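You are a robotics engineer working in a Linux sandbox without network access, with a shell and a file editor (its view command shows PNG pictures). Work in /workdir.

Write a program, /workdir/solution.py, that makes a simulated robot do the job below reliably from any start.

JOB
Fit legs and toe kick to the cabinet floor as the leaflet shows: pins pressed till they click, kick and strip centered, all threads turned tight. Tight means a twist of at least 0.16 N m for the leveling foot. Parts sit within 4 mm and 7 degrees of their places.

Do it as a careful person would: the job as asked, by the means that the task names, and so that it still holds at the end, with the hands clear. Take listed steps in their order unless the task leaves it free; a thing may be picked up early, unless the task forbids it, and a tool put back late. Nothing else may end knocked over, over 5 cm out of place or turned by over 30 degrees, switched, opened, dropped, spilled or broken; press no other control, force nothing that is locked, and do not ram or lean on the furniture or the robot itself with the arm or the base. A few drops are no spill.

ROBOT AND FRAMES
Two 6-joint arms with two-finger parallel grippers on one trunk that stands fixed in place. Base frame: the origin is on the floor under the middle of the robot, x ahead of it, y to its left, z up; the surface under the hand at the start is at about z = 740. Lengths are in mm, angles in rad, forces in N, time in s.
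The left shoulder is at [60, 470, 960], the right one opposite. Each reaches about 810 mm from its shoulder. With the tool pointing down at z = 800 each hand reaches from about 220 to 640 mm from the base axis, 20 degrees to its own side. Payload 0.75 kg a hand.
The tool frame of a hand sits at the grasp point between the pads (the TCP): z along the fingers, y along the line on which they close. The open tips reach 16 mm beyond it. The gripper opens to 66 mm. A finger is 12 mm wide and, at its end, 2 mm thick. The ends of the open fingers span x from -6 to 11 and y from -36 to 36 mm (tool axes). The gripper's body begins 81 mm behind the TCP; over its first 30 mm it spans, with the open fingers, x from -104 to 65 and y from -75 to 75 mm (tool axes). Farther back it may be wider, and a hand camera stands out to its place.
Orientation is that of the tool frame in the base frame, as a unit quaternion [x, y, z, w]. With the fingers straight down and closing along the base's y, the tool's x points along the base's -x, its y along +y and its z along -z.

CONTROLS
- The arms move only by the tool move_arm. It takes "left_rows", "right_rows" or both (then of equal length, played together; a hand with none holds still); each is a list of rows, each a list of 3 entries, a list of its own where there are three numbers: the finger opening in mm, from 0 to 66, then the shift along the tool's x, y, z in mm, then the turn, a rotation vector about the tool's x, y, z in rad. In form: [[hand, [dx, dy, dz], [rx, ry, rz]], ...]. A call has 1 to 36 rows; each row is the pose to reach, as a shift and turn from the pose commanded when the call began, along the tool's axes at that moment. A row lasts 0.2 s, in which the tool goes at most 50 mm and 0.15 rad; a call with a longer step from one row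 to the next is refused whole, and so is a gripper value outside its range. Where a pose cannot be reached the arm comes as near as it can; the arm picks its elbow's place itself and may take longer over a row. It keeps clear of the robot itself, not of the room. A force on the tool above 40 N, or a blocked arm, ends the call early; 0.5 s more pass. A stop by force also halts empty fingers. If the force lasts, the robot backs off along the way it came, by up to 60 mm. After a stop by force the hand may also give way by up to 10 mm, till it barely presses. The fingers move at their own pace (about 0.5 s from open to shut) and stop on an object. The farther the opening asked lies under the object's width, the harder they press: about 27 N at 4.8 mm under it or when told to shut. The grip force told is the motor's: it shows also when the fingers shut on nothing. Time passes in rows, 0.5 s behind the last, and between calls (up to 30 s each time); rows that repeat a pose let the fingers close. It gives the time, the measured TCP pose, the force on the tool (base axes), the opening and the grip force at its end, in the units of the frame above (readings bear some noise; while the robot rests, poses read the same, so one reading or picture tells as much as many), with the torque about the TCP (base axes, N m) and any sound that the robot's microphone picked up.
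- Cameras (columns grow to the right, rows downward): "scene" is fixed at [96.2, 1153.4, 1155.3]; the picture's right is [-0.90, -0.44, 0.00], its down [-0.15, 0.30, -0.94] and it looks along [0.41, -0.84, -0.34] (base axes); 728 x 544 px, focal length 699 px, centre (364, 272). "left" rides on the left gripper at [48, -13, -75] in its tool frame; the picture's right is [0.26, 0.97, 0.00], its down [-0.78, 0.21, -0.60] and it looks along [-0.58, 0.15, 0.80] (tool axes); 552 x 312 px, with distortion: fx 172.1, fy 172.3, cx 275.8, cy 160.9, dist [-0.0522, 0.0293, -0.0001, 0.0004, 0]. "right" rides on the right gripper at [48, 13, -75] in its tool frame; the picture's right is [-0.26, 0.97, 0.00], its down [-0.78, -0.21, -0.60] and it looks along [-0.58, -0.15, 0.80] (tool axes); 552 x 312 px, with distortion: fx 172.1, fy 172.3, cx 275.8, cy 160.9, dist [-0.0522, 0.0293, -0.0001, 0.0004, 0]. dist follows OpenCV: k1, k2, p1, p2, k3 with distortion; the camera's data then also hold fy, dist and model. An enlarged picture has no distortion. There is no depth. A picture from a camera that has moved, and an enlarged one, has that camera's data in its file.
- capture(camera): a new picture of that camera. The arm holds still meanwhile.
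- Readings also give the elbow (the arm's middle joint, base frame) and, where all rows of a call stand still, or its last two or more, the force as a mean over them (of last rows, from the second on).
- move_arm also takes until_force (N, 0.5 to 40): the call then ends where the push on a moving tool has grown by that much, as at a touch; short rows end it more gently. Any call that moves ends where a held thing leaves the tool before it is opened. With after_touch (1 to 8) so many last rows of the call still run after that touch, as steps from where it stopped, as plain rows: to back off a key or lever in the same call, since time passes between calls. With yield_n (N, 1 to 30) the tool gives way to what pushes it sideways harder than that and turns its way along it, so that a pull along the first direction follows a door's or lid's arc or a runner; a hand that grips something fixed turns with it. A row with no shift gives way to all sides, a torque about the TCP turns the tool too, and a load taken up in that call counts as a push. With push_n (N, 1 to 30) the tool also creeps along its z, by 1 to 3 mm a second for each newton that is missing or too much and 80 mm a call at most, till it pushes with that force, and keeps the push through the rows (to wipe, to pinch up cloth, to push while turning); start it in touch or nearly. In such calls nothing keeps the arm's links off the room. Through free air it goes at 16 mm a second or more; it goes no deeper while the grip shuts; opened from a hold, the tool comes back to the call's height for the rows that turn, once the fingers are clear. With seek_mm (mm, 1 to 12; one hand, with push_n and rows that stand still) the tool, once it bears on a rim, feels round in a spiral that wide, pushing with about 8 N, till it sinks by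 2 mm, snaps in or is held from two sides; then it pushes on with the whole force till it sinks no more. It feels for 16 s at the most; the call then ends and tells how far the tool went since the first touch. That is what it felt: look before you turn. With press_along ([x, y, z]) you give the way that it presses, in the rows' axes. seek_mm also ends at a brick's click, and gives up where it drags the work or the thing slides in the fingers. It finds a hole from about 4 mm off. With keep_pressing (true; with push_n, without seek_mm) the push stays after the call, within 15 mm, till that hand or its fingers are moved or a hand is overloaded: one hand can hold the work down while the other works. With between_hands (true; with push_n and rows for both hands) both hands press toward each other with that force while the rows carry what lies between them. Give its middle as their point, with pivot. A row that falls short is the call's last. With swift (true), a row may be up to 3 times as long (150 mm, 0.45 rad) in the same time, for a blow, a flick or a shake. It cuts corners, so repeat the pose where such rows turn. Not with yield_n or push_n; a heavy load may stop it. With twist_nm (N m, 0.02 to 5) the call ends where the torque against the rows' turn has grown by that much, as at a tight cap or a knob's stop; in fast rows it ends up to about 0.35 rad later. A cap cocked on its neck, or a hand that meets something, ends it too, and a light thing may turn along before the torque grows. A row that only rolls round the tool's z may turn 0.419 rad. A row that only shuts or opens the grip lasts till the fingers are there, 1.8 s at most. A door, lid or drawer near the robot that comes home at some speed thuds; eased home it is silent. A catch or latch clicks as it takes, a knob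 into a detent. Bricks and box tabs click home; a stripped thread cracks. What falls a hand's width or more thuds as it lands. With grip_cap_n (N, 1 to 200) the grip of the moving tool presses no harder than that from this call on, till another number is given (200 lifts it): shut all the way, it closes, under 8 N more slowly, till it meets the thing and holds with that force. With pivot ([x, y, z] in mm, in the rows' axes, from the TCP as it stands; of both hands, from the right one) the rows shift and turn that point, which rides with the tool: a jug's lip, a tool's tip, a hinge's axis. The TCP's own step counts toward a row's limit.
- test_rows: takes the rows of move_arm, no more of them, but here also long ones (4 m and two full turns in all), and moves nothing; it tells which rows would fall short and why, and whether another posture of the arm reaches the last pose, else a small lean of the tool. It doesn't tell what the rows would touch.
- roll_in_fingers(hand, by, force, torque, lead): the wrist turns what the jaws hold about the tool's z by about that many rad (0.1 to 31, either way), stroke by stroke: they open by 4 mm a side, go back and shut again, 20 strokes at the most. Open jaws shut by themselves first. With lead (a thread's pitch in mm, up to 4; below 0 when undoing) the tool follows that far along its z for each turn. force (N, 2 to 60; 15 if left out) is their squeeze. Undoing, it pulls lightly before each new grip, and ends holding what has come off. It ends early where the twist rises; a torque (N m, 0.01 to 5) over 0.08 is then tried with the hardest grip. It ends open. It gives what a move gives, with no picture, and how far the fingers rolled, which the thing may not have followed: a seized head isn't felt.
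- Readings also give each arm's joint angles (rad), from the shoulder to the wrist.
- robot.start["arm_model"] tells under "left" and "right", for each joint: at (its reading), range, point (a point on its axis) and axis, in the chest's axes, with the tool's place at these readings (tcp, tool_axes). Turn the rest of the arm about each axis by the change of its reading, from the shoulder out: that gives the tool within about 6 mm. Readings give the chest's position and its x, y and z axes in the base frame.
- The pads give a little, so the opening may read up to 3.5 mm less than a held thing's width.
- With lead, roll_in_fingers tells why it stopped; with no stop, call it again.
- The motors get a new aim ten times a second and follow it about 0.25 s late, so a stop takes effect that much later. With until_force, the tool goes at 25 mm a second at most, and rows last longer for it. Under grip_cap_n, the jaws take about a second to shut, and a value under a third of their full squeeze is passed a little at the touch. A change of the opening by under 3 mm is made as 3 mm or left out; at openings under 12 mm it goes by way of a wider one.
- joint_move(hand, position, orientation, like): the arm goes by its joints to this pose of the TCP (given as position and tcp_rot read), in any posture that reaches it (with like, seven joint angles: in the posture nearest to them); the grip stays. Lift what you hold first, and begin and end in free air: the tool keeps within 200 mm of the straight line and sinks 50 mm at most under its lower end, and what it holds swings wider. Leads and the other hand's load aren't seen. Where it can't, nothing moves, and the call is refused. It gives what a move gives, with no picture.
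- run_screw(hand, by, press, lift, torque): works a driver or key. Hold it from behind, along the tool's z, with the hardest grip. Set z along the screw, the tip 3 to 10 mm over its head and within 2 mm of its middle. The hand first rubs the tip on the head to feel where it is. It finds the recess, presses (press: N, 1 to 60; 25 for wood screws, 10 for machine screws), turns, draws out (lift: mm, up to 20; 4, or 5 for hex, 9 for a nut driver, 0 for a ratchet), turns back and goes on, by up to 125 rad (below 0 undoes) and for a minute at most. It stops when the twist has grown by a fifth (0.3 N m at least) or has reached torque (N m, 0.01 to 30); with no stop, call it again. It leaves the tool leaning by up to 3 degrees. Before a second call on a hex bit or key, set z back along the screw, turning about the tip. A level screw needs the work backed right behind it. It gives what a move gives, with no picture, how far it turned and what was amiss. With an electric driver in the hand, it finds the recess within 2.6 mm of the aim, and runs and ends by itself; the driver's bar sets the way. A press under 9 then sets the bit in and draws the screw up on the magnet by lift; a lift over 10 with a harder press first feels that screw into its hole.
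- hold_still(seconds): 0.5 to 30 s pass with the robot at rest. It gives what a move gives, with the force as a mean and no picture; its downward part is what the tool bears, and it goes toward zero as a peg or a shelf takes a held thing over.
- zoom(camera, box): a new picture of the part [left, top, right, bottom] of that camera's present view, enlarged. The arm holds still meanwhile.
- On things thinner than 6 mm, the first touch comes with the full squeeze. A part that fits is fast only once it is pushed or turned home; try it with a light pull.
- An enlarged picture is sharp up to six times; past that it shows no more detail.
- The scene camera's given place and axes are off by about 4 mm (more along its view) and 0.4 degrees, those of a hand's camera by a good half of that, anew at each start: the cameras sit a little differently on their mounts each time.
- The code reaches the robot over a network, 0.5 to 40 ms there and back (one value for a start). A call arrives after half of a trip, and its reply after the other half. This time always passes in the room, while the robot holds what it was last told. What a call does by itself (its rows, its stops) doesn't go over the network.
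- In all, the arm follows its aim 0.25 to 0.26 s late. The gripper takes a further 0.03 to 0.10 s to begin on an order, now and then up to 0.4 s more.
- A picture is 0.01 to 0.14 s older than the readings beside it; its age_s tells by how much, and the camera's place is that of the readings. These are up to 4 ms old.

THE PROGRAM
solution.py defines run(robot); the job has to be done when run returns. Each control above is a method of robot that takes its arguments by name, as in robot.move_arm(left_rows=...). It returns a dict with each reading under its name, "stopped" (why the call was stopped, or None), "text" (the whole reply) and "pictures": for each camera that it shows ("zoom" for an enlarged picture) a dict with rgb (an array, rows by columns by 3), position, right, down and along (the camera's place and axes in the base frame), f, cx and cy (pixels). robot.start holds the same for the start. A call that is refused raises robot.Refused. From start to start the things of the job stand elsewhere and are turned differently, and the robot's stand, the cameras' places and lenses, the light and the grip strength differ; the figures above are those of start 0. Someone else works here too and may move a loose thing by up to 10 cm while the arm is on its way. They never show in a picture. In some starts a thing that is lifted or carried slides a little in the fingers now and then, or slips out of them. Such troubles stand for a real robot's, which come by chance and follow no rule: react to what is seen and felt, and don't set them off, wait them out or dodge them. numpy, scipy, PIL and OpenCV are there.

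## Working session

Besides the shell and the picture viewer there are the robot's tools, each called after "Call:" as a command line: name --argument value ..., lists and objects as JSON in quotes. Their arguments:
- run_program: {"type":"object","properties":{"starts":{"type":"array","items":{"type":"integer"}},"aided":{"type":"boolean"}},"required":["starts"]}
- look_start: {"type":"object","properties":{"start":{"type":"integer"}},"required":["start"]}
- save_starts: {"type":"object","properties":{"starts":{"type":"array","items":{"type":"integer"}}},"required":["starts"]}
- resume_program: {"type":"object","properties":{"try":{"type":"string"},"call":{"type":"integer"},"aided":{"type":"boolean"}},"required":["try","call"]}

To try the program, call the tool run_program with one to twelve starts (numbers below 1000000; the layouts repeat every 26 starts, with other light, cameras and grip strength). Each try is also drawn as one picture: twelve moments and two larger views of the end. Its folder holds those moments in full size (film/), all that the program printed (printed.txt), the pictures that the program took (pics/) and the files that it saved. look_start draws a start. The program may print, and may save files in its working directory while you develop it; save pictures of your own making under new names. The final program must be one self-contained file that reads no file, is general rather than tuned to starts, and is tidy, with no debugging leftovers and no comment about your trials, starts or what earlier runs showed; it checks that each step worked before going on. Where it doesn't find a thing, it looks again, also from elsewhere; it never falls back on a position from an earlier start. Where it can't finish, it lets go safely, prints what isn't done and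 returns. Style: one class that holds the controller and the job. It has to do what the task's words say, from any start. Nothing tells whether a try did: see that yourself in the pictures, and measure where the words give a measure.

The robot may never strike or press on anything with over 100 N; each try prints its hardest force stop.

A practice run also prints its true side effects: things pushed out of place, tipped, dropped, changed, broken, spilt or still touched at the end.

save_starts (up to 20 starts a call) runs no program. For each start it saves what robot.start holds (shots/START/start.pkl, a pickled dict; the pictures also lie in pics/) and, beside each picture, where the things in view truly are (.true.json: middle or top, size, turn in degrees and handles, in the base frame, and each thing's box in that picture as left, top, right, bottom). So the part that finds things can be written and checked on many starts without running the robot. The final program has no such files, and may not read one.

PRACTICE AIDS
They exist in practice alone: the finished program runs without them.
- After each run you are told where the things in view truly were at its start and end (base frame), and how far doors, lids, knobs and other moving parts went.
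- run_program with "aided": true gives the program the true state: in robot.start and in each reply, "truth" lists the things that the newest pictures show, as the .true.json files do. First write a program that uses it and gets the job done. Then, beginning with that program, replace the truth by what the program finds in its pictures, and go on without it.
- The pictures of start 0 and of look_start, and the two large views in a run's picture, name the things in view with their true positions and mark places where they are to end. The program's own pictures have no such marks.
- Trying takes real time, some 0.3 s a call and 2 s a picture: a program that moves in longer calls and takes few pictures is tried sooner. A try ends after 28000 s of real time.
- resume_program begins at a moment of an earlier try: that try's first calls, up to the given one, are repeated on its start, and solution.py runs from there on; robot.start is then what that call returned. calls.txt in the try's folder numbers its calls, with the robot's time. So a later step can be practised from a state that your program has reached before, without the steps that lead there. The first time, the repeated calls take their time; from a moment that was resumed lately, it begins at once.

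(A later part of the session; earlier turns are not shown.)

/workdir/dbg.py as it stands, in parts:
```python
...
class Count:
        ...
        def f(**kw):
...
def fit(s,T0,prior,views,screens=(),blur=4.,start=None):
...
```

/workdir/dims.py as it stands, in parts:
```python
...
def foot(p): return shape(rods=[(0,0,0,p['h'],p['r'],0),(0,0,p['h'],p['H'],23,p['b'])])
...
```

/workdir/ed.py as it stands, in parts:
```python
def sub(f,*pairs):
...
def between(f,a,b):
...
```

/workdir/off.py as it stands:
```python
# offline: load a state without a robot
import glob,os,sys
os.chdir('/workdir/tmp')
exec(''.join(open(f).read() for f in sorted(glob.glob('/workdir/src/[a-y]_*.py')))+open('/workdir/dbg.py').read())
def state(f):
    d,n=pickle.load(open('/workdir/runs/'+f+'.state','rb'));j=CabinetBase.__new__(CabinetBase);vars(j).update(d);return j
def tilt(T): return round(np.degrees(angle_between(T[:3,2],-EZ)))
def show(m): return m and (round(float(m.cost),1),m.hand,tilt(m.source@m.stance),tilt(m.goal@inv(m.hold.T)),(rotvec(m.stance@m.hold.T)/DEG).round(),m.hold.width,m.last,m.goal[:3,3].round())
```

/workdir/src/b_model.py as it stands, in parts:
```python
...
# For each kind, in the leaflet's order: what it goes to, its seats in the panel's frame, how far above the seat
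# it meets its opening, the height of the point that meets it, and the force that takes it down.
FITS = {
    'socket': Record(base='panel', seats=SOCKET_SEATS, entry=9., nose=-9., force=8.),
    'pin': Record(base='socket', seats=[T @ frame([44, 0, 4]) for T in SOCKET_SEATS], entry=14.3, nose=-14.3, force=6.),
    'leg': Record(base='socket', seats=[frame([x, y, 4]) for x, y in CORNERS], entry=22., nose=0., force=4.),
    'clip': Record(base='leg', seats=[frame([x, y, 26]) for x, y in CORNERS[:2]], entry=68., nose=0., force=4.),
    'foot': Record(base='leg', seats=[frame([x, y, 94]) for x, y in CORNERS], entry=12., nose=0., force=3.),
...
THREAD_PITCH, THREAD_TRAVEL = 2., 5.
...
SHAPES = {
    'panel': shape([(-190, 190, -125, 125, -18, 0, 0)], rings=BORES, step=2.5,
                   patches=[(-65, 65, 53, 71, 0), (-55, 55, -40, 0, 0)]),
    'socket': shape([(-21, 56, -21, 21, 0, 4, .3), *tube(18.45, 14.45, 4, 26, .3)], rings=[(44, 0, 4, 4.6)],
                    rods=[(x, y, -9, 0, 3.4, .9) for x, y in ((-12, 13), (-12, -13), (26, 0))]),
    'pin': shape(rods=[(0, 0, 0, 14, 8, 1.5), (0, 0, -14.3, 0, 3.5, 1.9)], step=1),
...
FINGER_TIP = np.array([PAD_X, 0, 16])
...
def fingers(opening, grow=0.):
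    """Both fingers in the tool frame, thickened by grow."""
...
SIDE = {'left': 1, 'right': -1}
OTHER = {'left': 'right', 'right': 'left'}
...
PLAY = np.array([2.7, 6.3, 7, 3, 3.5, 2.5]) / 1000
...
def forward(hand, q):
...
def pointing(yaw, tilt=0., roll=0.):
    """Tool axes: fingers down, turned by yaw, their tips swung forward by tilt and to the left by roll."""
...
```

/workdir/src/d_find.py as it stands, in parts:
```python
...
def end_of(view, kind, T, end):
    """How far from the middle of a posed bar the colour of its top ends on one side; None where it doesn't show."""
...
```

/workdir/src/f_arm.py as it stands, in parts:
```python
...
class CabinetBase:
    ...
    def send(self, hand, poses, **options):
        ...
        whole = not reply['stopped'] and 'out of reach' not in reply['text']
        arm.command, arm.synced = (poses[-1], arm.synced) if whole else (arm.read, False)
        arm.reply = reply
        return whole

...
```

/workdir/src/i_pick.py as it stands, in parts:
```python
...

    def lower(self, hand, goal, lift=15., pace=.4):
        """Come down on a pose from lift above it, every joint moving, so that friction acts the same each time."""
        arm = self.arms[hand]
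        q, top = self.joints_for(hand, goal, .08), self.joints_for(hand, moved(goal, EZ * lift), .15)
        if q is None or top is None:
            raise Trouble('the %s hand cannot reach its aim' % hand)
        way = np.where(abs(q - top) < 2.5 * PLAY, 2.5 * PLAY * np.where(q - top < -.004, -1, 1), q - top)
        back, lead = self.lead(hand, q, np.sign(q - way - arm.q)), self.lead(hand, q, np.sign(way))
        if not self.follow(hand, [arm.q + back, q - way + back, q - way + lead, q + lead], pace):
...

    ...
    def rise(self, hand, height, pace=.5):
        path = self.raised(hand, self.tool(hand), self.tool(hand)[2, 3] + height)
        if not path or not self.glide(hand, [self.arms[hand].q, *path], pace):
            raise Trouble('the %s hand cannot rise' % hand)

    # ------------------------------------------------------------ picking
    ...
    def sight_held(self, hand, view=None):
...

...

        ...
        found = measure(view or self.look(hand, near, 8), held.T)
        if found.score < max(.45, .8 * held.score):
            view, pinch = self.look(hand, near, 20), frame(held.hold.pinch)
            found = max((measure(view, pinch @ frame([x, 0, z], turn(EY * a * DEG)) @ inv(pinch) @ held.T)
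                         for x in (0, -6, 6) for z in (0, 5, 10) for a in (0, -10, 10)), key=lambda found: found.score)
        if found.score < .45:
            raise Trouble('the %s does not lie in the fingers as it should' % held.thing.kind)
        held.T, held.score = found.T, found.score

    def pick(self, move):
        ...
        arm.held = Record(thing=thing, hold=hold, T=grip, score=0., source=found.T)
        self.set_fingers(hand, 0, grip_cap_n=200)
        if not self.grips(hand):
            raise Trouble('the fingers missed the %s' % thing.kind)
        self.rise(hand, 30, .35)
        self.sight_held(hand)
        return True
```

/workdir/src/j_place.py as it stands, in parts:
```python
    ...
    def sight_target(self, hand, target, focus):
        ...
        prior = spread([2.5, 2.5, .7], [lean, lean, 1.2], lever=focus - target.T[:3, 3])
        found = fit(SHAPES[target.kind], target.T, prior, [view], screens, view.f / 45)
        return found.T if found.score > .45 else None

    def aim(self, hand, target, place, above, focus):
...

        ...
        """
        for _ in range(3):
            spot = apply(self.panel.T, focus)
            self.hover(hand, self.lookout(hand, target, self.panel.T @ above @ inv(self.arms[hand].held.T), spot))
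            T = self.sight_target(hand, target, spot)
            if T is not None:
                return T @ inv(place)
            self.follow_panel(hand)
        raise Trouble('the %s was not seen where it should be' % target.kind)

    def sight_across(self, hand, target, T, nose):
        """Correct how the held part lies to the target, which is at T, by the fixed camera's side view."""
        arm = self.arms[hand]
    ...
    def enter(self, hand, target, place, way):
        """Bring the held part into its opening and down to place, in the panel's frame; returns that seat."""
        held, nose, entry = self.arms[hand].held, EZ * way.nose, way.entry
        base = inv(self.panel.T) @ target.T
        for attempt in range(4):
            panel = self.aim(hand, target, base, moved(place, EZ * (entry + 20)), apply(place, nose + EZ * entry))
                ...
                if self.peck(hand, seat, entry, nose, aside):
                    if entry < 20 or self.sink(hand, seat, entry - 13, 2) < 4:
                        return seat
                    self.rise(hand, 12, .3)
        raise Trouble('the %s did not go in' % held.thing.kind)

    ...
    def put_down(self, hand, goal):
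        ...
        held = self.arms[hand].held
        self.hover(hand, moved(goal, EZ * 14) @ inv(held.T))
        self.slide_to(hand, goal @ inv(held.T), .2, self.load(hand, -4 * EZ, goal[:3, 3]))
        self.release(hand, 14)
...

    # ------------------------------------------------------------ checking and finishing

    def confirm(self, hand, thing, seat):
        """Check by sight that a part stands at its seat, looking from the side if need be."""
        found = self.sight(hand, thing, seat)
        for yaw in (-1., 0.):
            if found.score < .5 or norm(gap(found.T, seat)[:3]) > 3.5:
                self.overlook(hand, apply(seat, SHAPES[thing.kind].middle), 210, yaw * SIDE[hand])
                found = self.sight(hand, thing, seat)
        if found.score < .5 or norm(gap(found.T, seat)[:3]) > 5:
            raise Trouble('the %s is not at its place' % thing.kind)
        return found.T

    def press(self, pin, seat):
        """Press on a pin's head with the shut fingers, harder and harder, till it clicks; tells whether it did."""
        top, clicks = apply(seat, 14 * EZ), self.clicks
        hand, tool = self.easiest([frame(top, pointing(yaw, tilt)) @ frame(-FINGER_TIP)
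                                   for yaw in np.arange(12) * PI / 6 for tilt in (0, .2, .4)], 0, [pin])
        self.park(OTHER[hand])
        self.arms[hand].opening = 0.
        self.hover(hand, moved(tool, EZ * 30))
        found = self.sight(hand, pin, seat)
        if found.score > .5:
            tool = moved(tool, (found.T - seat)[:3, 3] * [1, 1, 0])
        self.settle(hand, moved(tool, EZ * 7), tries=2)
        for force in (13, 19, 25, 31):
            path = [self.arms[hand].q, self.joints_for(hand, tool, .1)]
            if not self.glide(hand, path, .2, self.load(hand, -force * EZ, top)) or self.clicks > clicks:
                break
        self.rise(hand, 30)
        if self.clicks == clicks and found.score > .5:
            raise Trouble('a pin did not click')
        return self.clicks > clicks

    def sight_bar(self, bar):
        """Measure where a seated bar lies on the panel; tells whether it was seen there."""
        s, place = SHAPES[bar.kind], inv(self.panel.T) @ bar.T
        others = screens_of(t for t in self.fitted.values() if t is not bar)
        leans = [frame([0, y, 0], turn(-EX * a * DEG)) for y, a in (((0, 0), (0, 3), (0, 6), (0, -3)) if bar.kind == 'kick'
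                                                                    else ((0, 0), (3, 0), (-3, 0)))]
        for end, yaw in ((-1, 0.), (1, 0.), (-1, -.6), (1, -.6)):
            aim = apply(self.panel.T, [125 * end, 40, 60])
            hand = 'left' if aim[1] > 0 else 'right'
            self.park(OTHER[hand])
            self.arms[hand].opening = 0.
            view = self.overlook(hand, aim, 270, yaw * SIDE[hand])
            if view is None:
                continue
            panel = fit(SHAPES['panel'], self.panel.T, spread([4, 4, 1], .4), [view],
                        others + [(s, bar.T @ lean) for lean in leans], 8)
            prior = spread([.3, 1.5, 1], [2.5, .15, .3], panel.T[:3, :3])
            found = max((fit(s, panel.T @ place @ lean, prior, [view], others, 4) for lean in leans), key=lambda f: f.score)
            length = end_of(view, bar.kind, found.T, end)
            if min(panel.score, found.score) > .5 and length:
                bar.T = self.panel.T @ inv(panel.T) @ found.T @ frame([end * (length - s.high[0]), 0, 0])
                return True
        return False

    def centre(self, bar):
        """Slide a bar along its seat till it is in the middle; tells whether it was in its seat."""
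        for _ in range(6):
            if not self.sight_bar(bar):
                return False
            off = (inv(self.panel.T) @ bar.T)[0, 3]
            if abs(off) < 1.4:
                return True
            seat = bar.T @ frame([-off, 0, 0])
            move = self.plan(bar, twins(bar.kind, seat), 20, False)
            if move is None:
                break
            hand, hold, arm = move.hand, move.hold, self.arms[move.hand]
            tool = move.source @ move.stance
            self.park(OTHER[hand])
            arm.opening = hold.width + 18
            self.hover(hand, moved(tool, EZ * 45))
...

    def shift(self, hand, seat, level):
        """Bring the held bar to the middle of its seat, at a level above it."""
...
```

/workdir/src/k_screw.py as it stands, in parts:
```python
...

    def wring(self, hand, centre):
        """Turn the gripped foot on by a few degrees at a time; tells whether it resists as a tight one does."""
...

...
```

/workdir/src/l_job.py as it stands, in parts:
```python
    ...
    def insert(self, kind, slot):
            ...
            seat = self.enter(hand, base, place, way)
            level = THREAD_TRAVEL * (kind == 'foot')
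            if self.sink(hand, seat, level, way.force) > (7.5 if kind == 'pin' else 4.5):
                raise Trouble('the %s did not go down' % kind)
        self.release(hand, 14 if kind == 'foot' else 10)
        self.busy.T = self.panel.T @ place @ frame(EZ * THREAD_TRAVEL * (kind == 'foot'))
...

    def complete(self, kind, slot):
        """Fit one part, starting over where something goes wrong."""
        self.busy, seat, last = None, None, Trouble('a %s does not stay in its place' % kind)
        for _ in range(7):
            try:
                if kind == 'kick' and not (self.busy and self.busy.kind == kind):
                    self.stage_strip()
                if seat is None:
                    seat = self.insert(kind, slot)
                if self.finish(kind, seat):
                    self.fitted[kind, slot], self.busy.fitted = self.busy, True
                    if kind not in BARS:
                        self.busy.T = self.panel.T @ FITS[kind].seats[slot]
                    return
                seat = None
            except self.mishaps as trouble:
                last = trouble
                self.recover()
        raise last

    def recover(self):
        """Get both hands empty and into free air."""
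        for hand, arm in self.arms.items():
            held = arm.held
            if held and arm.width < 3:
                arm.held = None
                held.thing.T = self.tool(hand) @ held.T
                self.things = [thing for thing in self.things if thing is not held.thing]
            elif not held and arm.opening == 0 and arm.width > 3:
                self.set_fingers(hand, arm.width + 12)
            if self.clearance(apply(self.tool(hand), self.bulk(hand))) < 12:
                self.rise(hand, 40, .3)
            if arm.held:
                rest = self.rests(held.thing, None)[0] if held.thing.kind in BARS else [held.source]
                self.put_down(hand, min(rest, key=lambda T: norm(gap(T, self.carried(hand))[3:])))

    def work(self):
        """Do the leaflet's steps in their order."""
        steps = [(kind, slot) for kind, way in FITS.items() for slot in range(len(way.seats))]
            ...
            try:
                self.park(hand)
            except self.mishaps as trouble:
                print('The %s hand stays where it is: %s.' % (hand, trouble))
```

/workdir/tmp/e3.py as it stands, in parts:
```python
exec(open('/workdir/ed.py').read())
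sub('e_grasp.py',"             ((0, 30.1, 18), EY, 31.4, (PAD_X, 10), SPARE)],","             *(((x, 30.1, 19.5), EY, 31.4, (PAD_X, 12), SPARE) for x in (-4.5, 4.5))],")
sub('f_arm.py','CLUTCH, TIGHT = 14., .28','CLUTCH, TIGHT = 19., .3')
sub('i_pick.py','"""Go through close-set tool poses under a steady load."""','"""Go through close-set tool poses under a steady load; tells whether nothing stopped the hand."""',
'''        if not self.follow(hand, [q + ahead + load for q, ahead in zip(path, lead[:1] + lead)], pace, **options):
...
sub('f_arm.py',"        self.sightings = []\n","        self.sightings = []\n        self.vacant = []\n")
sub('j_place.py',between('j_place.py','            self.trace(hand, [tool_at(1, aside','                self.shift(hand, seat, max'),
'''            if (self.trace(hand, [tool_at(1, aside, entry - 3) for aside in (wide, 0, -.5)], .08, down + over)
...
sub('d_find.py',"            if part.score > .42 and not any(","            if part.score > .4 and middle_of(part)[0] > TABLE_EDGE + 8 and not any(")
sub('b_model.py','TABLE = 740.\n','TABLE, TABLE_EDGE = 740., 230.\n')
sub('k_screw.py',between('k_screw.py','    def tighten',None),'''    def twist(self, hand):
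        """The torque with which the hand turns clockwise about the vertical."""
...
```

View /tmp/m.png

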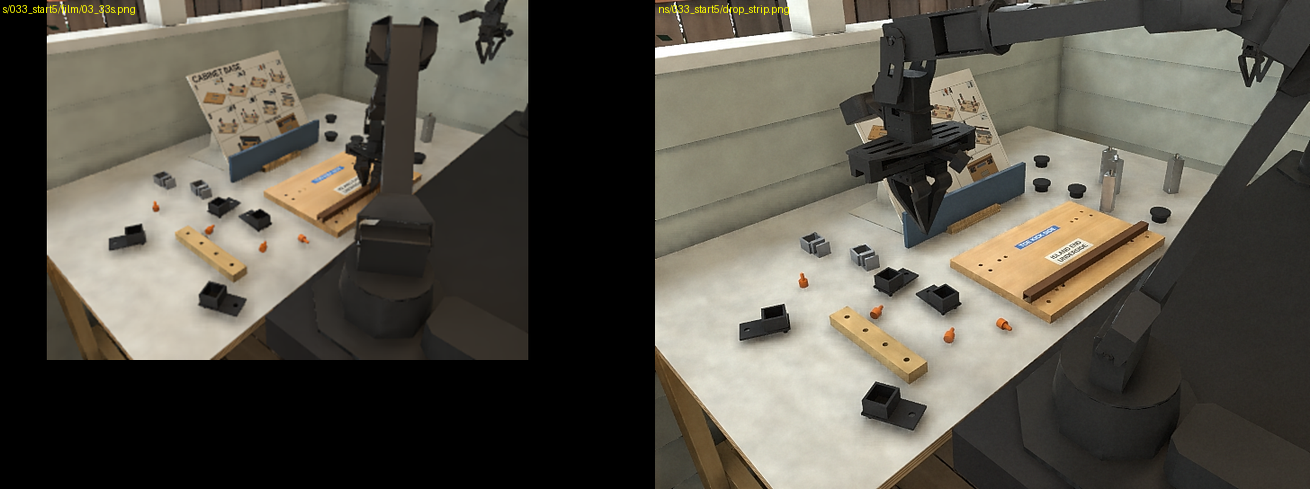

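```bash
cd /workdir; python3 t11.py 032 2>&1 | tail -12 | cut -c1-200; cat src/d_find.py
```

```text
5 l rest 3.43 tilt 0 q2 1.51 q3 0.02 [-1.2  0.1 -8.5]23
5 r rest 4.15 tilt 12 q2 0.97 q3 -0.02 [ 2.1  2.6 -0.6]22 [ 0.6 -0.9 -5.2]28
5 l rest 4.04 tilt 0 q2 2.01 q3 0.01 [-0.3  0.5 -5.4]20
5 l rest 5.34 tilt 0 q2 1.12 q3 0.01 [-0.2 -3.1 -3. ]20 [ 0.   0.8 -7.5]24
6 l rest 3.37 tilt 0 q2 1.63 q3 0.07 [-0.6 -3.4 -3.2]26 [-0.4 -3.3 -3.2]27 [-0.5 -0.8 -7. ]31
6 l rest 4.09 tilt 0 q2 0.91 q3 0.06 [-0.6 -0.1 -6.9]20
6 l rest 0.88 tilt 0 q2 2.19 q3 0.07 [-0.7  0.  -7.5]20
6 l rest 3.94 tilt 0 q2 1.56 q3 0.08 [-0.2 -3.4 -4. ]23 [-0.3  0.5 -8.4]23
9 l rest 3.31 tilt 0 q2 1.68 q3 0.02 [-0.2  1.  -9.4]16
9 l rest 3.56 tilt 0 q2 0.76 q3 0.03 [ 0.5 -0.9 -4.2]19 [-1.1  1.9 -8. ]18
9 l rest 3.25 tilt 0 q2 2.16 q3 0.02 [-0.4  0.6 -9.6]21
9 l rest 4.41 tilt 0 q2 1.39 q3 0.03 [ 2.3  1.8 -6.9]21 [ 2.4  2.9 -7.1]22 [  2.3   4.3 -10.7]24

# ---------------------------------------------------------------- finding things

# For each kind: how many there are, the height of its telling face, and the least and most of its
# brightness, warmth (red over blue, logarithmic) and redness (red over green), against the table top.
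LOOKS = {
    'kick': (1, 826, (.1, .9), (-1., -.2), (-.6, -.07)), 'strip': (1, 756, (.15, .85), (.3, .8), (.22, .42)),
    'block': (1, 760, (.75, 2.), (.28, .8), (.06, .3)), 'pin': (4, 748, (.2, 2.), (.8, 4.), (.38, 2.)),
    'socket': (4, 760, (0., .55), (-.35, .3), (-.15, .15)), 'foot': (4, 764, (0., .6), (-.35, .3), (-.15, .15)),
    'leg': (4, 830, (.3, 2.5), (-.4, .2), (-.2, .12)), 'clip': (2, 764, (.2, 2.5), (-.5, .15), (-.2, .12)),
}
# The directions of a part that can point down when it rests on the table; the usual ones first.
DOWNS = {
    'socket': [(0, 0, -1), (0, 0, 1), (0, 1, .116), (0, -1, .116), (-1, 0, .116)],
    'pin': [(1, 0, 0), (0, 0, 1), (1, 0, -.36)], 'leg': [(0, 0, -1), (1, 0, 0)],
    'foot': [(0, 0, -1), (0, 0, 1), (1, 0, -.393)],
    'clip': [(0, 0, -1), (1, 0, 0), (-1, 0, 0), (0, -1, 0), (0, 1, 0), (0, -.108, 1)],
    'kick': [(0, 0, -1), (0, 1, 0)], 'strip': [(0, 0, -1), (0, 1, 0), (0, 0, 1)], 'block': [(0, 0, -1)],
}
USUAL = {'pin': 2}
FOLDS = {'pin': 0, 'foot': 0, 'leg': 4, 'kick': 2, 'strip': 2, 'block': 2}
CELL = 4.
GRID = np.stack(np.meshgrid(np.arange(240, 860, CELL), np.arange(-500, 770, CELL), [0.], indexing='ij'), -1)[:, :, 0]


def resting(kind, down, place, yaw, level=TABLE):
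    """The pose of a part that rests on a level with its middle over place."""
    down = unit(down)
    R = turn(EZ * yaw) @ (turn(EX * PI) if down[2] > .999 else aligning(down, -EZ))
    s = SHAPES[kind]
    return frame([*(place[:2] - (R @ s.middle)[:2]), level - (np.vstack(s.corners) @ R[2]).min()], R)


def yaws(kind, down, step):
    folds = FOLDS.get(kind, 1) if abs(unit(down)[2]) > .999 else 1
    return np.arange(0, 2 * PI / folds - 1e-6, step * DEG) if folds else [0.]


def middle_of(thing):
    return apply(thing.T, SHAPES[thing.kind].middle)


def table_colour(views, panel):
    places = GRID[2:110:4, 10:-10:4].reshape(-1, 3) + EZ * TABLE
    places = places[distance(SHAPES['panel'], apply(inv(panel), places)) > 10]
    pixels = [(view, project(view, places)[0]) for view in views]
    return np.median(np.vstack([sample(smoothed(view), uv[None])[0][in_picture(view, uv)] for view, uv in pixels]), 0)


def tint(view, kind):
    """Which pixels have the colour of a kind."""
    r, g, b = np.moveaxis((smoothed(view) + 2) / view.white, 2, 0)
    marks = (r + g + b) / 3, np.log(r / b), np.log(r / g)
    return np.prod([(m > low) & (m < high) for m, (low, high) in zip(marks, LOOKS[kind][2:])], 0).astype(np.float32)


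def covered(view, screens):
    """Which pixels the posed shapes take up."""
    mask = np.zeros(view.size[::-1], np.uint8)
    for s, T in screens:
        for corners in s.corners:
            P = apply(T, corners)
            P = np.vstack([P + t * (np.roll(P, k, 0) - P) for k in (1, 2, 4) for t in (0, .25, .5, .75)])
            uv, depth = project(view, P)
            if (depth > 8).sum() > 2:
                cv2.fillConvexPoly(mask, cv2.convexHull(np.rint(uv[depth > 8]).astype(np.int32)), 1)
    return cv2.dilate(mask, np.ones((7, 7))) > 0


def heat(views, kind, screens, level=None):
    """For each cell of the table, how well the views agree that the kind's colour shows there."""
    places = GRID + EZ * (level or LOOKS[kind][1])
    screens = [(s, T) for s, T in screens if apply(T, np.vstack(s.corners))[:, 2].max() > places[0, 0, 2] - 25]
    votes, weights = np.zeros((2, *GRID.shape[:2]))
    for view in views:
        free = ~covered(view, view.screens + screens)
        marks = tint(view, kind) * free
        if kind in ('leg', 'clip'):
            marks = np.minimum(cv2.GaussianBlur(ridges(view)[0] * marks, (0, 0), view.f / 60) / 34, 1)
        uv, depth = project(view, places)
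        weight = in_picture(view, uv) * (sample(free.astype(np.float32), uv) > .5) * (300 / np.maximum(depth, 200)) ** 3
        votes += weight * sample(marks, uv)
        weights += weight
    return (votes / (weights + .15)).astype(np.float32)


def slide(mm=6., degrees=8.):
    """Covariance of a thing that rests on a level surface."""
    return spread([mm, mm, 1.], [.6, .6, degrees])


def agree(kind, T, views, screens=(), blur=4.):
    """Fit a resting thing in each view that shows it, and join the results."""
    s, fits = SHAPES[kind], []
    for view in views:
        uv, depth = project(view, apply(T, np.vstack(s.corners)))
        if (in_picture(view, uv) & (depth < 520)).any() or s.radius > 90:
            fits.append(fit(s, T, spread([6, 6, 2], [1, 1, 8]), [view], screens, blur))
    fits = [f for f in fits if f.seen > 10]
    H, g = np.linalg.inv(slide(20, 20)), np.zeros(6)
    for f in fits:
        if f.score > .45:
            weight = f.info @ np.linalg.inv(np.eye(6) + spread(1.5, .3) @ f.info)
            H, g = H + weight, g + weight @ gap(f.T, T)
    seen = sum(f.seen for f in fits)
    return Record(kind=kind, T=nudged(T, np.linalg.solve(H, g) * [1, 1, 0, 0, 0, 1]), fitted=False, seen=seen,
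                  score=sum(f.score * f.seen for f in fits) / (seen + 8))


def best_votes(kind, poses, views, shifts, grid, screens=()):
    """Pairs of share and pose: for each posed shape the shift that the views speak for most, best first."""
    shares, weights = np.zeros((len(poses), len(shifts))), np.full((len(poses), 1), 8.)
    for view in views:
        for k, T in enumerate(poses):
            share, weight = vote(view, SHAPES[kind], T, shifts, grid, screens)
            shares[k] += share * weight
            weights[k] += weight
    found = [(share.max(), moved(T, shifts[share.argmax()])) for T, share in zip(poses, shares / weights)]
    return sorted(found, key=lambda pair: -pair[0])


def square(half_x, half_y, step):
    return np.array([[x, y, 0] for x in np.arange(-half_x, half_x + .1, step) for y in np.arange(-half_y, half_y + .1, step)])


def guesses(kind, place, views, screens, downs, step, level):
    """The views that show a place best, and the likely rests of a part there as (share, pose, down)."""
    probes = np.vstack([[*place[:2], level + z] + square(20, 20, 20) for z in (0, SHAPES[kind].high[2])])

    def worth(view):
        uv, depth = project(view, probes)
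        return (in_picture(view, uv, 6) & unscreened(view, probes, screens)).mean() ** 2 * min(view.f / depth.mean(), 1.3)

    best = [view for view in sorted(views, key=worth)[:-3:-1] if worth(view) > .05]
    step *= .7 if kind == 'pin' else 1
    found = []
    for down in (downs or DOWNS[kind][:USUAL.get(kind, 1)]) if best else ():
        poses = [resting(kind, down, place, yaw, level) for yaw in yaws(kind, down, 20 if kind == 'pin' else 3.4 * step)]
        found += [(*pair, down) for pair in best_votes(kind, poses, best, square(7 * step, 7 * step, step), step, screens)[:3]]
    return best, sorted(found, key=lambda guess: -guess[0])


def find_near(kind, place, views, screens=(), downs=None, level=TABLE):
    """The best fit of a part of that kind around a place."""
    best, likely = guesses(kind, place, views, screens, downs, 3., level)
    found = [Record(score=0.)]
    for _, T, down in likely[:6]:
        T = fit(SHAPES[kind], T, slide(), best[:1], screens, best[0].f / 85).T
        T = resting(kind, down, apply(T, SHAPES[kind].middle), yaw_of(T, kind, down), level)
        found.append(agree(kind, T, views, screens))
    return max(found, key=lambda thing: thing.score)


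def yaw_of(T, kind, down):
    return rotvec(T[:3, :3] @ resting(kind, down, EZ, 0)[:3, :3].T)[2]


def find_bar(kind, views, screens, level=TABLE):
    """The best fit of one of the long things."""
    s, warm = SHAPES[kind], heat(views, kind, screens)
    offsets, best = square(200, 200, CELL).reshape(101, 101, 3), (0, None)
    for yaw in np.arange(0, PI, 2 * DEG):
        x, y, _ = np.moveaxis(abs(offsets @ turn(EZ * yaw)), 2, 0)
        inside = (x < s.high[0]) * np.clip(s.high[1] + 2 - y, 0, 4)
        around = (x < s.high[0] + 20) * (y < s.high[1] + 22) * (inside == 0)
        match = cv2.filter2D(warm, -1, inside / inside.sum() - .7 * around / around.sum(), borderType=cv2.BORDER_CONSTANT)
        place = GRID.reshape(-1, 3)[match.argmax()]
        best = max(best, (match.max(), (place, yaw)), key=lambda pair: pair[0])
    if best[0] < .15:
        return Record(score=0.)
    place, yaw = best[1]
    poses = [resting(kind, -EZ, place, yaw + extra * DEG, level) for extra in np.arange(-3, 3.1, 1)]
    T = best_votes(kind, poses, views, square(6, 15, 3) @ turn(EZ * yaw).T, 3, screens)[0][1]
    return agree(kind, agree(kind, T, views, screens, 6).T, views, screens)


def end_of(view, kind, T, end):
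    """How far from the middle of a posed bar the colour of its top ends on one side; None where it doesn't show."""
    x = np.arange(135, 245, .25)
    lines = np.array([np.c_[end * x, 0 * x + y, 0 * x + SHAPES[kind].high[2]] for y in (-2, 0, 2)])
    uv = project(view, apply(T, lines))[0]
    colour = np.log(sample(smoothed(view), uv).mean(0) + 8)
    jump = np.linalg.norm(colour[10:] - colour[:-10], axis=1) * in_picture(view, uv).all(0)[10:]
    first = np.argmax(jump > .25)
    if jump[first] > .25 and unscreened(view, apply(T, lines[1, :first + 20])).all():
        inner, outer = (np.exp(colour[np.clip(first + k, 0, len(x) - 1)]) for k in (-2, 18))
        share = np.clip((outer - np.exp(colour[first:first + 18])) @ (outer - inner) / norm(outer - inner) ** 2, 0, 1)
        return x[first] + .25 * (share.sum() - .5)
    return None


def find_leaflet(views, kick, screens):
    poses = [frame([max(kick[0], 650) + 75, kick[1], TABLE], turn(EZ * yaw * DEG) @ LEAFLET_LEAN) for yaw in range(-12, 13, 3)]
    T = best_votes('leaflet', poses, views, square(95, 150, 5), 6, screens)[0][1]
    return agree('leaflet', T, views, screens, 8)


def screens_of(things):
    return [(SHAPES[thing.kind], thing.T) for thing in things if thing.kind != 'platform']


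def find_parts(kind, views, things, wanted, downs=None, panel=None):
    """Up to wanted further parts of a kind, away from the known things: on the table, or else on the panel."""
    level, things = PANEL_TOP if panel else TABLE, [thing for thing in things if thing is not panel]
    height = level + 14 if downs else LOOKS[kind][1]
    warm = cv2.GaussianBlur(heat(views, kind, screens_of(things), height), (0, 0), 1 if kind == 'pin' else 2.5)

    def outside(thing, z):
        return distance(SHAPES[thing.kind], apply(inv(thing.T), GRID.reshape(-1, 3) + EZ * z)).reshape(warm.shape)

    for thing in things:
        warm *= outside(thing, level + 12) > (2 if kind == 'pin' else 8)
    if panel:
        warm *= outside(panel, level - 5) < 0
    seeds, found = [], []
    while warm.max() > .1 and len(seeds) < 40:
        seeds.append(GRID.reshape(-1, 3)[warm.argmax()])
        warm *= np.linalg.norm(GRID - seeds[-1], axis=2) > (20 if kind == 'pin' else 32)

    def around(place):
        return [t for t in things + found if norm(middle_of(t)[:2] - place[:2]) < SHAPES[t.kind].radius + 110]

    ranked = [guess for seed in seeds for guess in guesses(kind, seed, views, screens_of(around(seed)), downs, 5., level)[1][:1]]
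    for _, T, _ in sorted(ranked, key=lambda guess: -guess[0])[:3 * wanted + 3]:
        place = apply(T, SHAPES[kind].middle)
        if sum(part.score > .55 for part in found) < wanted and all(norm(middle_of(part) - place) > 18 for part in found):
            part = find_near(kind, place, views, screens_of(around(place)), downs, level)
            if part.score > .4 and middle_of(part)[0] > TABLE_EDGE + 8 and not any(overlap(part, other) for other in around(place)):
                found.append(part)
    return sorted(found, key=lambda part: -part.score)[:wanted]


def credible(kind, found):
    """Whether a close look found a part. A leg has the grey of the table and shows only some of its edges."""
    return found.score > (.35 if kind == 'leg' and found.T[2, 3] < TABLE + 8 else .47)


def overlap(a, b):
    """Whether a would stand inside the bounds of b."""
    s, P = SHAPES[b.kind], apply(inv(b.T) @ a.T, part_points(a.kind))
    return ((P > s.low + 3.5) & (P < s.high - 3.5)).all(1).mean() > .02
```

```bash
cd /workdir; cat ed.py; cat > /tmp/e1.py <<'EOF'
exec(open('/workdir/ed.py').read())
sub('f_arm.py',"""        arm.command, arm.synced = (poses[-1], arm.synced) if whole else (arm.read, False)
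""","""        arm.command = poses[-1] if whole else forward(hand, arm.q + self.lead(hand, arm.q))
        arm.synced &= whole
""")
sub('i_pick.py',"""        q, top = self.joints_for(hand, goal, .08), self.joints_for(hand, moved(goal, EZ * lift), .15)
        if q is None or top is None:
            raise Trouble('the %s hand cannot reach its aim' % hand)
        way = np.where(abs(q - top) < 2.5 * PLAY, 2.5 * PLAY * np.where(q - top < -.004, -1, 1), q - top)
""","""        q, up = self.joints_for(hand, goal, .08), self.way_up(hand, goal, lift)
        if q is None or up is None:
            raise Trouble('the %s hand cannot reach its aim' % hand)
        way = np.where(abs(q - up[-1]) < 2.5 * PLAY, 2.5 * PLAY * np.where(q - up[-1] < -.004, -1, 1), q - up[-1])
""","""    def lower(self, hand, goal""","""    def way_up(self, hand, T, height):
        \"\"\"Joint path from T straight up or, where the arm is too short for that, back along the fingers.\"\"\"
        paths = [self.line(hand, T, moved(T, way * height / way[2])) for way in (EZ, T[:3, 2])]
        return max(filter(None, paths), key=lambda path: min(path[-1][2], .4), default=None) or self.raised(hand, T, T[2, 3] + height)

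    def lower(self, hand, goal""","""        path = self.raised(hand, self.tool(hand), self.tool(hand)[2, 3] + height)
        if not path or not self.glide(hand, [self.arms[hand].q, *path], pace):
            raise Trouble('the %s hand cannot rise' % hand)
""","""        arm, level = self.arms[hand], self.tool(hand)[2, 3] + height
        for _ in range(2):
            path = self.way_up(hand, self.tool(hand), max(level - self.tool(hand)[2, 3], 1))
            if path and self.glide(hand, [arm.q, *path], pace):
                return
            if arm.held and not self.grips(hand):
                raise Trouble('the %s has left the fingers' % arm.held.thing.kind)
        raise Trouble('the %s hand cannot rise' % hand)
""","""        if found.score < max(.45, .8 * held.score):
            view, pinch = self.look(hand, near, 20), frame(held.hold.pinch)
            found = max((measure(view, pinch @ frame([x, 0, z], turn(EY * a * DEG)) @ inv(pinch) @ held.T)
                         for x in (0, -6, 6) for z in (0, 5, 10) for a in (0, -10, 10)), key=lambda found: found.score)
        if found.score < .45:
            raise Trouble('the %s does not lie in the fingers as it should' % held.thing.kind)
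        held.T, held.score = found.T, found.score
""","""        if found.score < max(.55, .8 * held.score):
            view, pinch = self.look(hand, near, 25), frame(held.hold.pinch)
            down = -self.tool(hand)[2, :3] * [1, 0, 1]
            found = max((measure(view, pinch @ frame(down * fall + x * EX, turn(EY * a * DEG)) @ inv(pinch) @ held.T)
                         for fall in range(0, 26, 5) for x, a in ((0, 0), (-5, 0), (5, 0), (0, -10), (0, 10))),
                        key=lambda found: found.score)
        if found.score < (.35 if held.thing.kind == 'leg' else .42):
            raise Trouble('the %s does not lie in the fingers as it should' % held.thing.kind)
        held.T, held.score = found.T, found.score
        if (apply(held.T, held.hold.point) - held.hold.pinch)[2] > 11:
            raise Trouble('the %s has slid in the fingers' % held.thing.kind)
""","""        self.set_fingers(hand, 0, grip_cap_n=200)
        if not self.grips(hand):
            raise Trouble('the fingers missed the %s' % thing.kind)
        self.rise(hand, 30, .35)
        self.sight_held(hand)
        return True
""","""        for _ in range(3):
            self.set_fingers(hand, 0, grip_cap_n=200)
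            if self.grips(hand):
                self.rise(hand, 30, .35)
                self.sight_held(hand)
                return True
            self.set_fingers(hand, move.opening)
        arm.held = None
        self.rise(hand, max(top + 18 - apply(tool, FINGER_TIP)[2], 35))
        return False
""")
sub('b_model.py',"""# it meets its opening, the height of the point that meets it, and the force that takes it down.""",
"""# it meets its opening, the height of the point that meets it, and the force that takes it down.""")
sub('j_place.py',"""        found = fit(SHAPES[target.kind], target.T, prior, [view], screens, view.f / 45)
""","""        found = max((fit(SHAPES[target.kind], target.T, prior, [view], screens, view.f / k) for k in (45, 110)),
                    key=lambda found: found.score)
""","""        held, nose, entry = self.arms[hand].held, EZ * way.nose, way.entry
""","""        held, nose, entry = self.arms[hand].held, EZ * way.nose, way.entry
        level, slack = THREAD_TRAVEL * (held.thing.kind == 'foot'), 7.5 if held.thing.kind == 'pin' else 4.5
""","""                    if entry < 20 or self.sink(hand, seat, entry - 13, 2) < 4:
                        return seat
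                    self.rise(hand, 12, .3)
""","""                    if (entry < 20 or self.sink(hand, seat, entry - 13, 2) < 4) and self.sink(hand, seat, level, way.force) < slack:
                        return seat
                    self.rise(hand, entry + 5 - (inv(seat) @ self.carried(hand))[2, 3], .3)
""","""        self.hover(hand, moved(goal, EZ * 14) @ inv(held.T))
""","""        self.hover(hand, moved(goal, EZ * 14) @ inv(held.T))
""","""    # ------------------------------------------------------------ checking and finishing
""","""    def lay_aside(self, hand):
        \"\"\"Set the held part down on a free place that is easy to get to, or else on what lies under it.\"\"\"
        arm, thing, now = self.arms[hand], self.arms[hand].held.thing, self.carried(hand)
        rests = [T for group in self.rests(thing, now) for T in group]
        poses = np.array([twin for T in rests for twin in (twins(thing.kind, T) if thing.kind == 'pin' else [T])])
        tools = poses @ inv(arm.held.T)
        cost = self.hardness(hand, tools) + np.linalg.norm(tools - self.tool(hand), axis=(1, 2)) / 150 + 20 * abs(tools[:, 2, 1])
        for k in np.argsort(cost)[:60]:
            if cost[k] + self.crowding(tools[k], arm.width + 14, [thing]) < np.inf:
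                if self.route(hand, moved(tools[k], EZ * 29)):
                    return self.put_down(hand, poses[k])
        self.send(hand, [moved(arm.command, -EZ * 10 * k) for k in range(1, 30)], until_force=10)
        self.release(hand)

    # ------------------------------------------------------------ checking and finishing
""")
between('j_place.py',"    def confirm(self","    def sight_bar(self",'''    def confirm(self, hand, thing, seat):
        """Check by sight that a part stands at its seat, looking from the side if need be."""
        for yaw, limit in ((None, 3.5), (-1., 3.5), (0., 5.)):
            if yaw is not None:
                self.overlook(hand, apply(seat, SHAPES[thing.kind].middle), 210, yaw * SIDE[hand])
            found = self.sight(hand, thing, seat)
            if found.score > .5 and min(norm(gap(found.T, T)[:3]) for T in (seat, thing.T)) < limit:
                return
        raise Trouble('the %s is not at its place' % thing.kind)

    def push(self, hand, tool, point):
        """Press down at a tool pose, harder and harder, till the pin at a point clicks."""
        clicks = self.clicks
        for force in (13, 19, 25, 31):
            path = [self.arms[hand].q, self.joints_for(hand, tool, .1)]
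            if not self.glide(hand, path, .2, self.load(hand, -force * EZ, point)) or self.clicks > clicks:
                break

    def press(self, pin, seat):
        """Press on a pin's head with the shut fingers; tells whether it clicked."""
        top, clicks = apply(seat, 14 * EZ), self.clicks
        hand, tool = self.easiest([frame(top, pointing(yaw, roll=roll)) @ frame(-FINGER_TIP)
                                   for yaw in np.arange(12) * PI / 6 for roll in (0, .2, .4)], 0, [pin])
        self.park(OTHER[hand])
        self.arms[hand].opening = 0.
        self.hover(hand, moved(tool, EZ * 30))
        found = self.sight(hand, pin, moved(seat, 3 * EZ))
        if found.score < .5:
            return False
        tool = moved(tool, (apply(found.T, 14 * EZ) - top) * [1, 1, 0])
        self.settle(hand, moved(tool, EZ * 11), tries=2)
        self.push(hand, tool, top)
        self.rise(hand, 30)
        if self.clicks == clicks:
            raise Trouble('a pin did not click')
        return True

''')
between('j_place.py',"    def sight_bar(self","    def shift(self",'''    def sight_bar(self, bar):
        """Measure where a seated bar lies on the panel; tells whether it was seen there."""
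        s, place, seen = SHAPES[bar.kind], inv(self.panel.T) @ bar.T, False
        others = screens_of(t for t in self.fitted.values() if t is not bar)
        leans = [frame([0, y, 0], turn(-EX * a * DEG)) for y, a in (((0, 0), (1, 3), (2, 6), (0, -3)) if bar.kind == 'kick'
                                                                    else ((0, 0), (3, 1), (6, 2), (-3, -1)))]
        for end, yaw in ((-1, 0.), (1, 0.), (-1, -.6), (1, -.6)):
            aim = apply(self.panel.T, [165 * end, 70, 80])
            hand = 'left' if aim[1] > 0 else 'right'
            self.park(OTHER[hand])
            self.arms[hand].opening = 0.
            view = self.overlook(hand, aim, 260, yaw * SIDE[hand])
            if view is None:
                continue
            panel = fit(SHAPES['panel'], self.panel.T, spread([4, 4, 1], .4), [view],
                        others + [(s, bar.T @ lean) for lean in leans], 8)
            prior = spread([.3, 1.5, 1], [2.5, .15, .3], panel.T[:3, :3])
            found = max((fit(s, panel.T @ place @ lean, prior, [view], others, 4) for lean in leans), key=lambda f: f.score)
            if min(panel.score, found.score) > .5:
                length, seen = end_of(view, bar.kind, found.T, end), True
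                if length:
                    bar.T = self.panel.T @ inv(panel.T) @ found.T @ frame([end * (length - s.high[0]), 0, 0])
                    break
        return seen

    def centre(self, bar):
        """Bring a seated bar to the middle, and the strip also over its place; tells whether it was in its seat."""
        seat = self.panel.T @ FITS[bar.kind].seats[0]
        for attempt in range(6):
            if not self.sight_bar(bar):
                return False
            along, out, _ = (inv(seat) @ bar.T)[:3, 3]
            if abs(along) < 1.3 + .3 * attempt and (bar.kind == 'kick' or abs(out) < 2 or attempt > 1):
                return True
            move = self.plan(bar, twins(bar.kind, seat), 20, False)
            if move is None:
                break
            hand, hold, arm = move.hand, move.hold, self.arms[move.hand]
            tool = move.source @ move.stance
            self.park(OTHER[hand])
            arm.opening = hold.width + 18
            self.hover(hand, moved(tool, EZ * 45))
            self.settle(hand, tool, hold.pinch, 1., 1.5, 3)
            arm.held = Record(thing=bar, hold=hold, T=inv(self.tool(hand)) @ bar.T, score=0., source=bar.T)
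            self.set_fingers(hand, 0, grip_cap_n=200)
            self.shift(hand, seat @ frame(-1.5 * EY), 3)
            self.sink(hand, seat, 0, 3)
            self.release(hand)
            bar.T = seat
        raise Trouble('the %s could not be centred' % bar.kind)

''')
sub('d_find.py',"x = np.arange(135, 245, .25)","x = np.arange(172, 245, .25)")
between('k_screw.py',"    def wring(self","@@END@@",'''    def straddle(self, hand, foot, stance):
        """Bring the open fingers around a foot; returns the frame to turn about, or None where no foot is seen."""
        self.arms[hand].opening = 62.
        self.hover(hand, moved(frame(foot.T[:3, 3]) @ stance, EZ * 35))
        found = self.sight(hand, foot, foot.T)
        if not credible('foot', found):
            return None
        centre = frame([*found.T[:2, 3], foot.T[2, 3] - 1])
        self.settle(hand, centre @ stance)
        return centre

    def clutch(self, hand):
        """Take the foot with a grip that slips before the thread can suffer."""
        self.set_fingers(hand, 0, grip_cap_n=CLUTCH)
        if not 41 < self.arms[hand].width < 49:
            raise Trouble('the fingers missed the foot')

    def spin(self, hand, foot, poses, start, floor):
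        """Turn a foot stroke by stroke till it resists; the open hand begins and ends at the pose numbered start."""
        at, turns, free = start, 0., True
        while free and turns < 3.5:
            level = poses + frame(EZ * (foot.T[2, 3] - floor)) - frame()
            if at and not self.trace(hand, level[at::-1], 3.3, swift=True):
                raise Trouble('the %s hand met something' % hand)
            self.clutch(hand)
            for part in np.array_split(np.arange(1, len(poses)), np.ceil((len(poses) - 1) / 14)):
                free = self.trace(hand, level[part[0] - 1:part[-1] + 1], 3., swift=True, twist_nm=TIGHT)
                free &= self.twist(hand) < .6 * TIGHT
                turns += len(part) / 36
                foot.T[2, 3] = max(foot.T[2, 3] - .85 * THREAD_PITCH * len(part) / 36, floor)
                if not free:
                    break
            self.set_fingers(hand, 62)
            at = int(np.argmin([norm(gap(T, self.tool(hand))[3:]) for T in level]))
        if at != start:
            self.trace(hand, level[np.linspace(at, start, abs(at - start) + 1).astype(int)], 2., swift=True)

    def wring(self, hand, centre):
        """Turn a foot on by a few degrees at a time; tells whether it resists as a tight one does."""
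        self.clutch(hand)
        start = inv(centre) @ self.tool(hand)
        for degrees in (3, 7, 11, 15, 20, 25, 30, 35, 40):
            self.slide_to(hand, centre @ frame(R=turn(-EZ * degrees * DEG)) @ start)
            twist = self.twist(hand)
            if twist > 1.4 * TIGHT:
                break
        self.set_fingers(hand, 62)
        return twist > TIGHT

    def tighten(self, foot, seat):
        """Screw a foot down and make sure that it is tight; tells whether the foot was on its leg."""
        hand, stroke = self.stroke_for(foot)
        stroke, start = stroke @ frame(5 * EZ), max(len(stroke) // 2 - 2, 0)
        self.park(OTHER[hand])
        for attempt in range(8):
            centre = self.straddle(hand, foot, stroke[start])
            if centre is None:
                return False
            tight = attempt % 2 and self.wring(hand, centre)
            if not attempt % 2:
                self.spin(hand, foot, moved(centre, EZ * (seat[2, 3] - foot.T[2, 3])) @ stroke, start, seat[2, 3])
            self.rise(hand, 35)
            if tight:
                return True
        raise Trouble('a foot did not get tight')
''')
sub('l_job.py',"""            level = THREAD_TRAVEL * (kind == 'foot')
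            if self.sink(hand, seat, level, way.force) > (7.5 if kind == 'pin' else 4.5):
                raise Trouble('the %s did not go down' % kind)
""","""            if kind == 'pin' and self.clicks == self.busy.clicks:
                self.push(hand, moved(self.tool(hand), -EZ * (self.carried(hand) - seat)[2, 3]), apply(seat, 7 * EZ))
""")
between('l_job.py',"    def complete(self","    def work(self",'''    def complete(self, kind, slot):
        """Fit one part, starting over where something goes wrong."""
        self.busy, seat, last = None, None, Trouble('a %s does not stay in its place' % kind)
        for attempt in range(8):
            try:
                if attempt:
                    self.recover()
                if kind == 'kick' and not (self.busy and self.busy.kind == kind):
                    self.stage_strip()
                if seat is None:
                    seat = self.insert(kind, slot)
                if self.finish(kind, seat):
                    self.fitted[kind, slot], self.busy.fitted = self.busy, True
                    if kind not in BARS:
                        self.busy.T = self.panel.T @ FITS[kind].seats[slot]
                    return
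                seat = None
            except self.mishaps as trouble:
                last = trouble
        raise last

    def recover(self):
        """Get both hands empty and into free air."""
        for hand, arm in self.arms.items():
            held = arm.held
            if held and arm.width < 3:
                arm.held = None
                held.thing.T = self.tool(hand) @ held.T
                self.things = [thing for thing in self.things if thing is not held.thing]
            elif not held and arm.opening == 0 and arm.width > 3:
                self.set_fingers(hand, arm.width + 12)
            for _ in range(3):
                if self.clearance(apply(self.tool(hand), self.bulk(hand))) < 12:
                    self.rise(hand, 35, .3)
            if arm.held:
                self.lay_aside(hand)

''')
sub('l_job.py',"""            try:
                self.park(hand)
""","""            try:
                self.recover()
                self.park(hand)
""")
EOF
python3 - <<'EOF'
print(open('/workdir/ed.py').read()[:0])
EOF
```

```text
def sub(f,*pairs):
    f='/workdir/src/'+f;s=open(f).read()
    for a,b in zip(pairs[::2],pairs[1::2]):
        assert s.count(a)==1,(f,s.count(a),a)
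        s=s.replace(a,b)
    open(f,'w').write(s)
def between(f,a,b):
    s=open('/workdir/src/'+f).read();i=s.index(a);return s[i:s.index(b,i)] if b else s[i:]
```

```bash
cd /workdir; cp -r src /tmp/src_ctx6; cat >> ed.py <<'EOF'
def swap(f,a,b,new):
    sub(f,between(f,a,b),new)
EOF
python3 - <<'EOF'
s=open('/tmp/e1.py').read()
s=s.replace("between('j_place.py'","swap('j_place.py'").replace("between('l_job.py'","swap('l_job.py'")
i=s.index("between('k_screw.py'");k=s.index("sub('l_job.py',\"\"\"            level")
s=s[:i]+'''swap('k_screw.py',"    def wring(self",None,\'\'\'    def straddle(self, hand, foot, stance):
        """Bring the open fingers around a foot; tells whether it was seen on its leg."""
        self.arms[hand].opening = 62.
        self.hover(hand, frame(foot.T[:3, 3] + 35 * EZ) @ stance)
        found = self.sight(hand, foot, foot.T)
        if credible('foot', found):
            foot.T[:2, 3] = found.T[:2, 3]
            self.settle(hand, frame(foot.T[:3, 3]) @ stance)
        return credible('foot', found)

    def clutch(self, hand):
        """Take the foot with a grip that slips before the thread can suffer."""
        self.set_fingers(hand, 0, grip_cap_n=CLUTCH)
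        if not 41 < self.arms[hand].width < 49:
            raise Trouble('the fingers missed the foot')

    def spin(self, hand, foot, stroke, start, floor):
        """Turn a foot stroke by stroke till it resists; the open hand begins and ends at the pose numbered start."""
        at, turns, free = start, 0., True
        while free and turns < 3.5:
            poses = frame(foot.T[:3, 3]) @ stroke
            if at and not self.trace(hand, poses[at::-1], 3.3, swift=True):
                raise Trouble('the %s hand met something' % hand)
            self.clutch(hand)
            for part in np.array_split(np.arange(1, len(poses)), np.ceil((len(poses) - 1) / 14)):
                free = self.trace(hand, poses[part[0] - 1:part[-1] + 1], 3., swift=True, twist_nm=TIGHT)
                free &= self.twist(hand) < .6 * TIGHT
                turns += len(part) / 36
                foot.T[2, 3] = max(foot.T[2, 3] - .85 * THREAD_PITCH * len(part) / 36, floor)
                if not free:
                    break
            self.set_fingers(hand, 62)
            at = int(np.argmin([norm(gap(T, self.tool(hand))[3:]) + 9 * (abs(k - part[-1]) > 16) for k, T in enumerate(poses)]))
        if at != start:
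            self.trace(hand, poses[np.linspace(at, start, abs(at - start) + 1).round().astype(int)], 2., swift=True)

    def wring(self, hand, foot):
        """Turn a foot on by a few degrees at a time; tells whether it resists as a tight one does."""
        self.clutch(hand)
        start = moved(self.tool(hand), -foot.T[:3, 3])
        for degrees in (3, 7, 11, 15, 20, 25, 30, 35, 40):
            self.slide_to(hand, frame(foot.T[:3, 3], turn(-EZ * degrees * DEG)) @ start)
            twist = self.twist(hand)
            if twist > 1.4 * TIGHT:
                break
        self.set_fingers(hand, 62)
        return twist > TIGHT

    def tighten(self, foot, seat):
        """Screw a foot down and make sure that it is tight; tells whether the foot was on its leg."""
        hand, stroke = self.stroke_for(foot)
        stroke, start = frame(-EZ) @ stroke @ frame(5 * EZ), max(len(stroke) // 2 - 2, 0)
        self.park(OTHER[hand])
        for _ in range(4):
            if not self.straddle(hand, foot, stroke[start]):
                return False
            self.spin(hand, foot, stroke, start, seat[2, 3])
            self.rise(hand, 35)
            if not self.straddle(hand, foot, stroke[start]):
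                return False
            tight = self.wring(hand, foot)
            self.rise(hand, 35)
            if tight:
                return True
        raise Trouble('a foot did not get tight')
\'\'\')
'''+s[k:]
open('/tmp/e1.py','w').write(s)
EOF
python3 /tmp/e1.py && ./build.sh && echo ok; cat t8.py | head -30; cat off.py
```

```text
ok
exec(open('/workdir/off.py').read())
print({k:len(holds(k)) for k in PINCHES})
for f,kind,slot in (('030_start2/socket2','socket',3),('030_start7/socket2','socket',3),('030_start1/clip0','clip',1),('030_start3/leg3','clip',0),('030_start5/clip0','clip',1),('030_start10/clip0','clip',1),('030_start1/clip0','foot',1),('030_start10/clip0','foot',3),('030_start2/socket2','foot',3),('030_start0/socket3','pin',0)):
    j=state(f)
    for t in j.things:
        if t.kind==kind and not t.fitted:
            t0=time.time();m=j.plan(t,twins(kind,j.panel.T@FITS[kind].seats[slot]),FITS[kind].entry+30);print(f,kind,middle_of(t).round(),show(m),round(time.time()-t0,1))
# offline: load a state without a robot
import glob,os,sys
os.chdir('/workdir/tmp')
exec(''.join(open(f).read() for f in sorted(glob.glob('/workdir/src/[a-y]_*.py')))+open('/workdir/dbg.py').read())
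def state(f):
    d,n=pickle.load(open('/workdir/runs/'+f+'.state','rb'));j=CabinetBase.__new__(CabinetBase);vars(j).update(d);return j
def tilt(T): return round(np.degrees(angle_between(T[:3,2],-EZ)))
def show(m): return m and (round(float(m.cost),1),m.hand,tilt(m.source@m.stance),tilt(m.goal@inv(m.hold.T)),(rotvec(m.stance@m.hold.T)/DEG).round(),m.hold.width,m.last,m.goal[:3,3].round())
```

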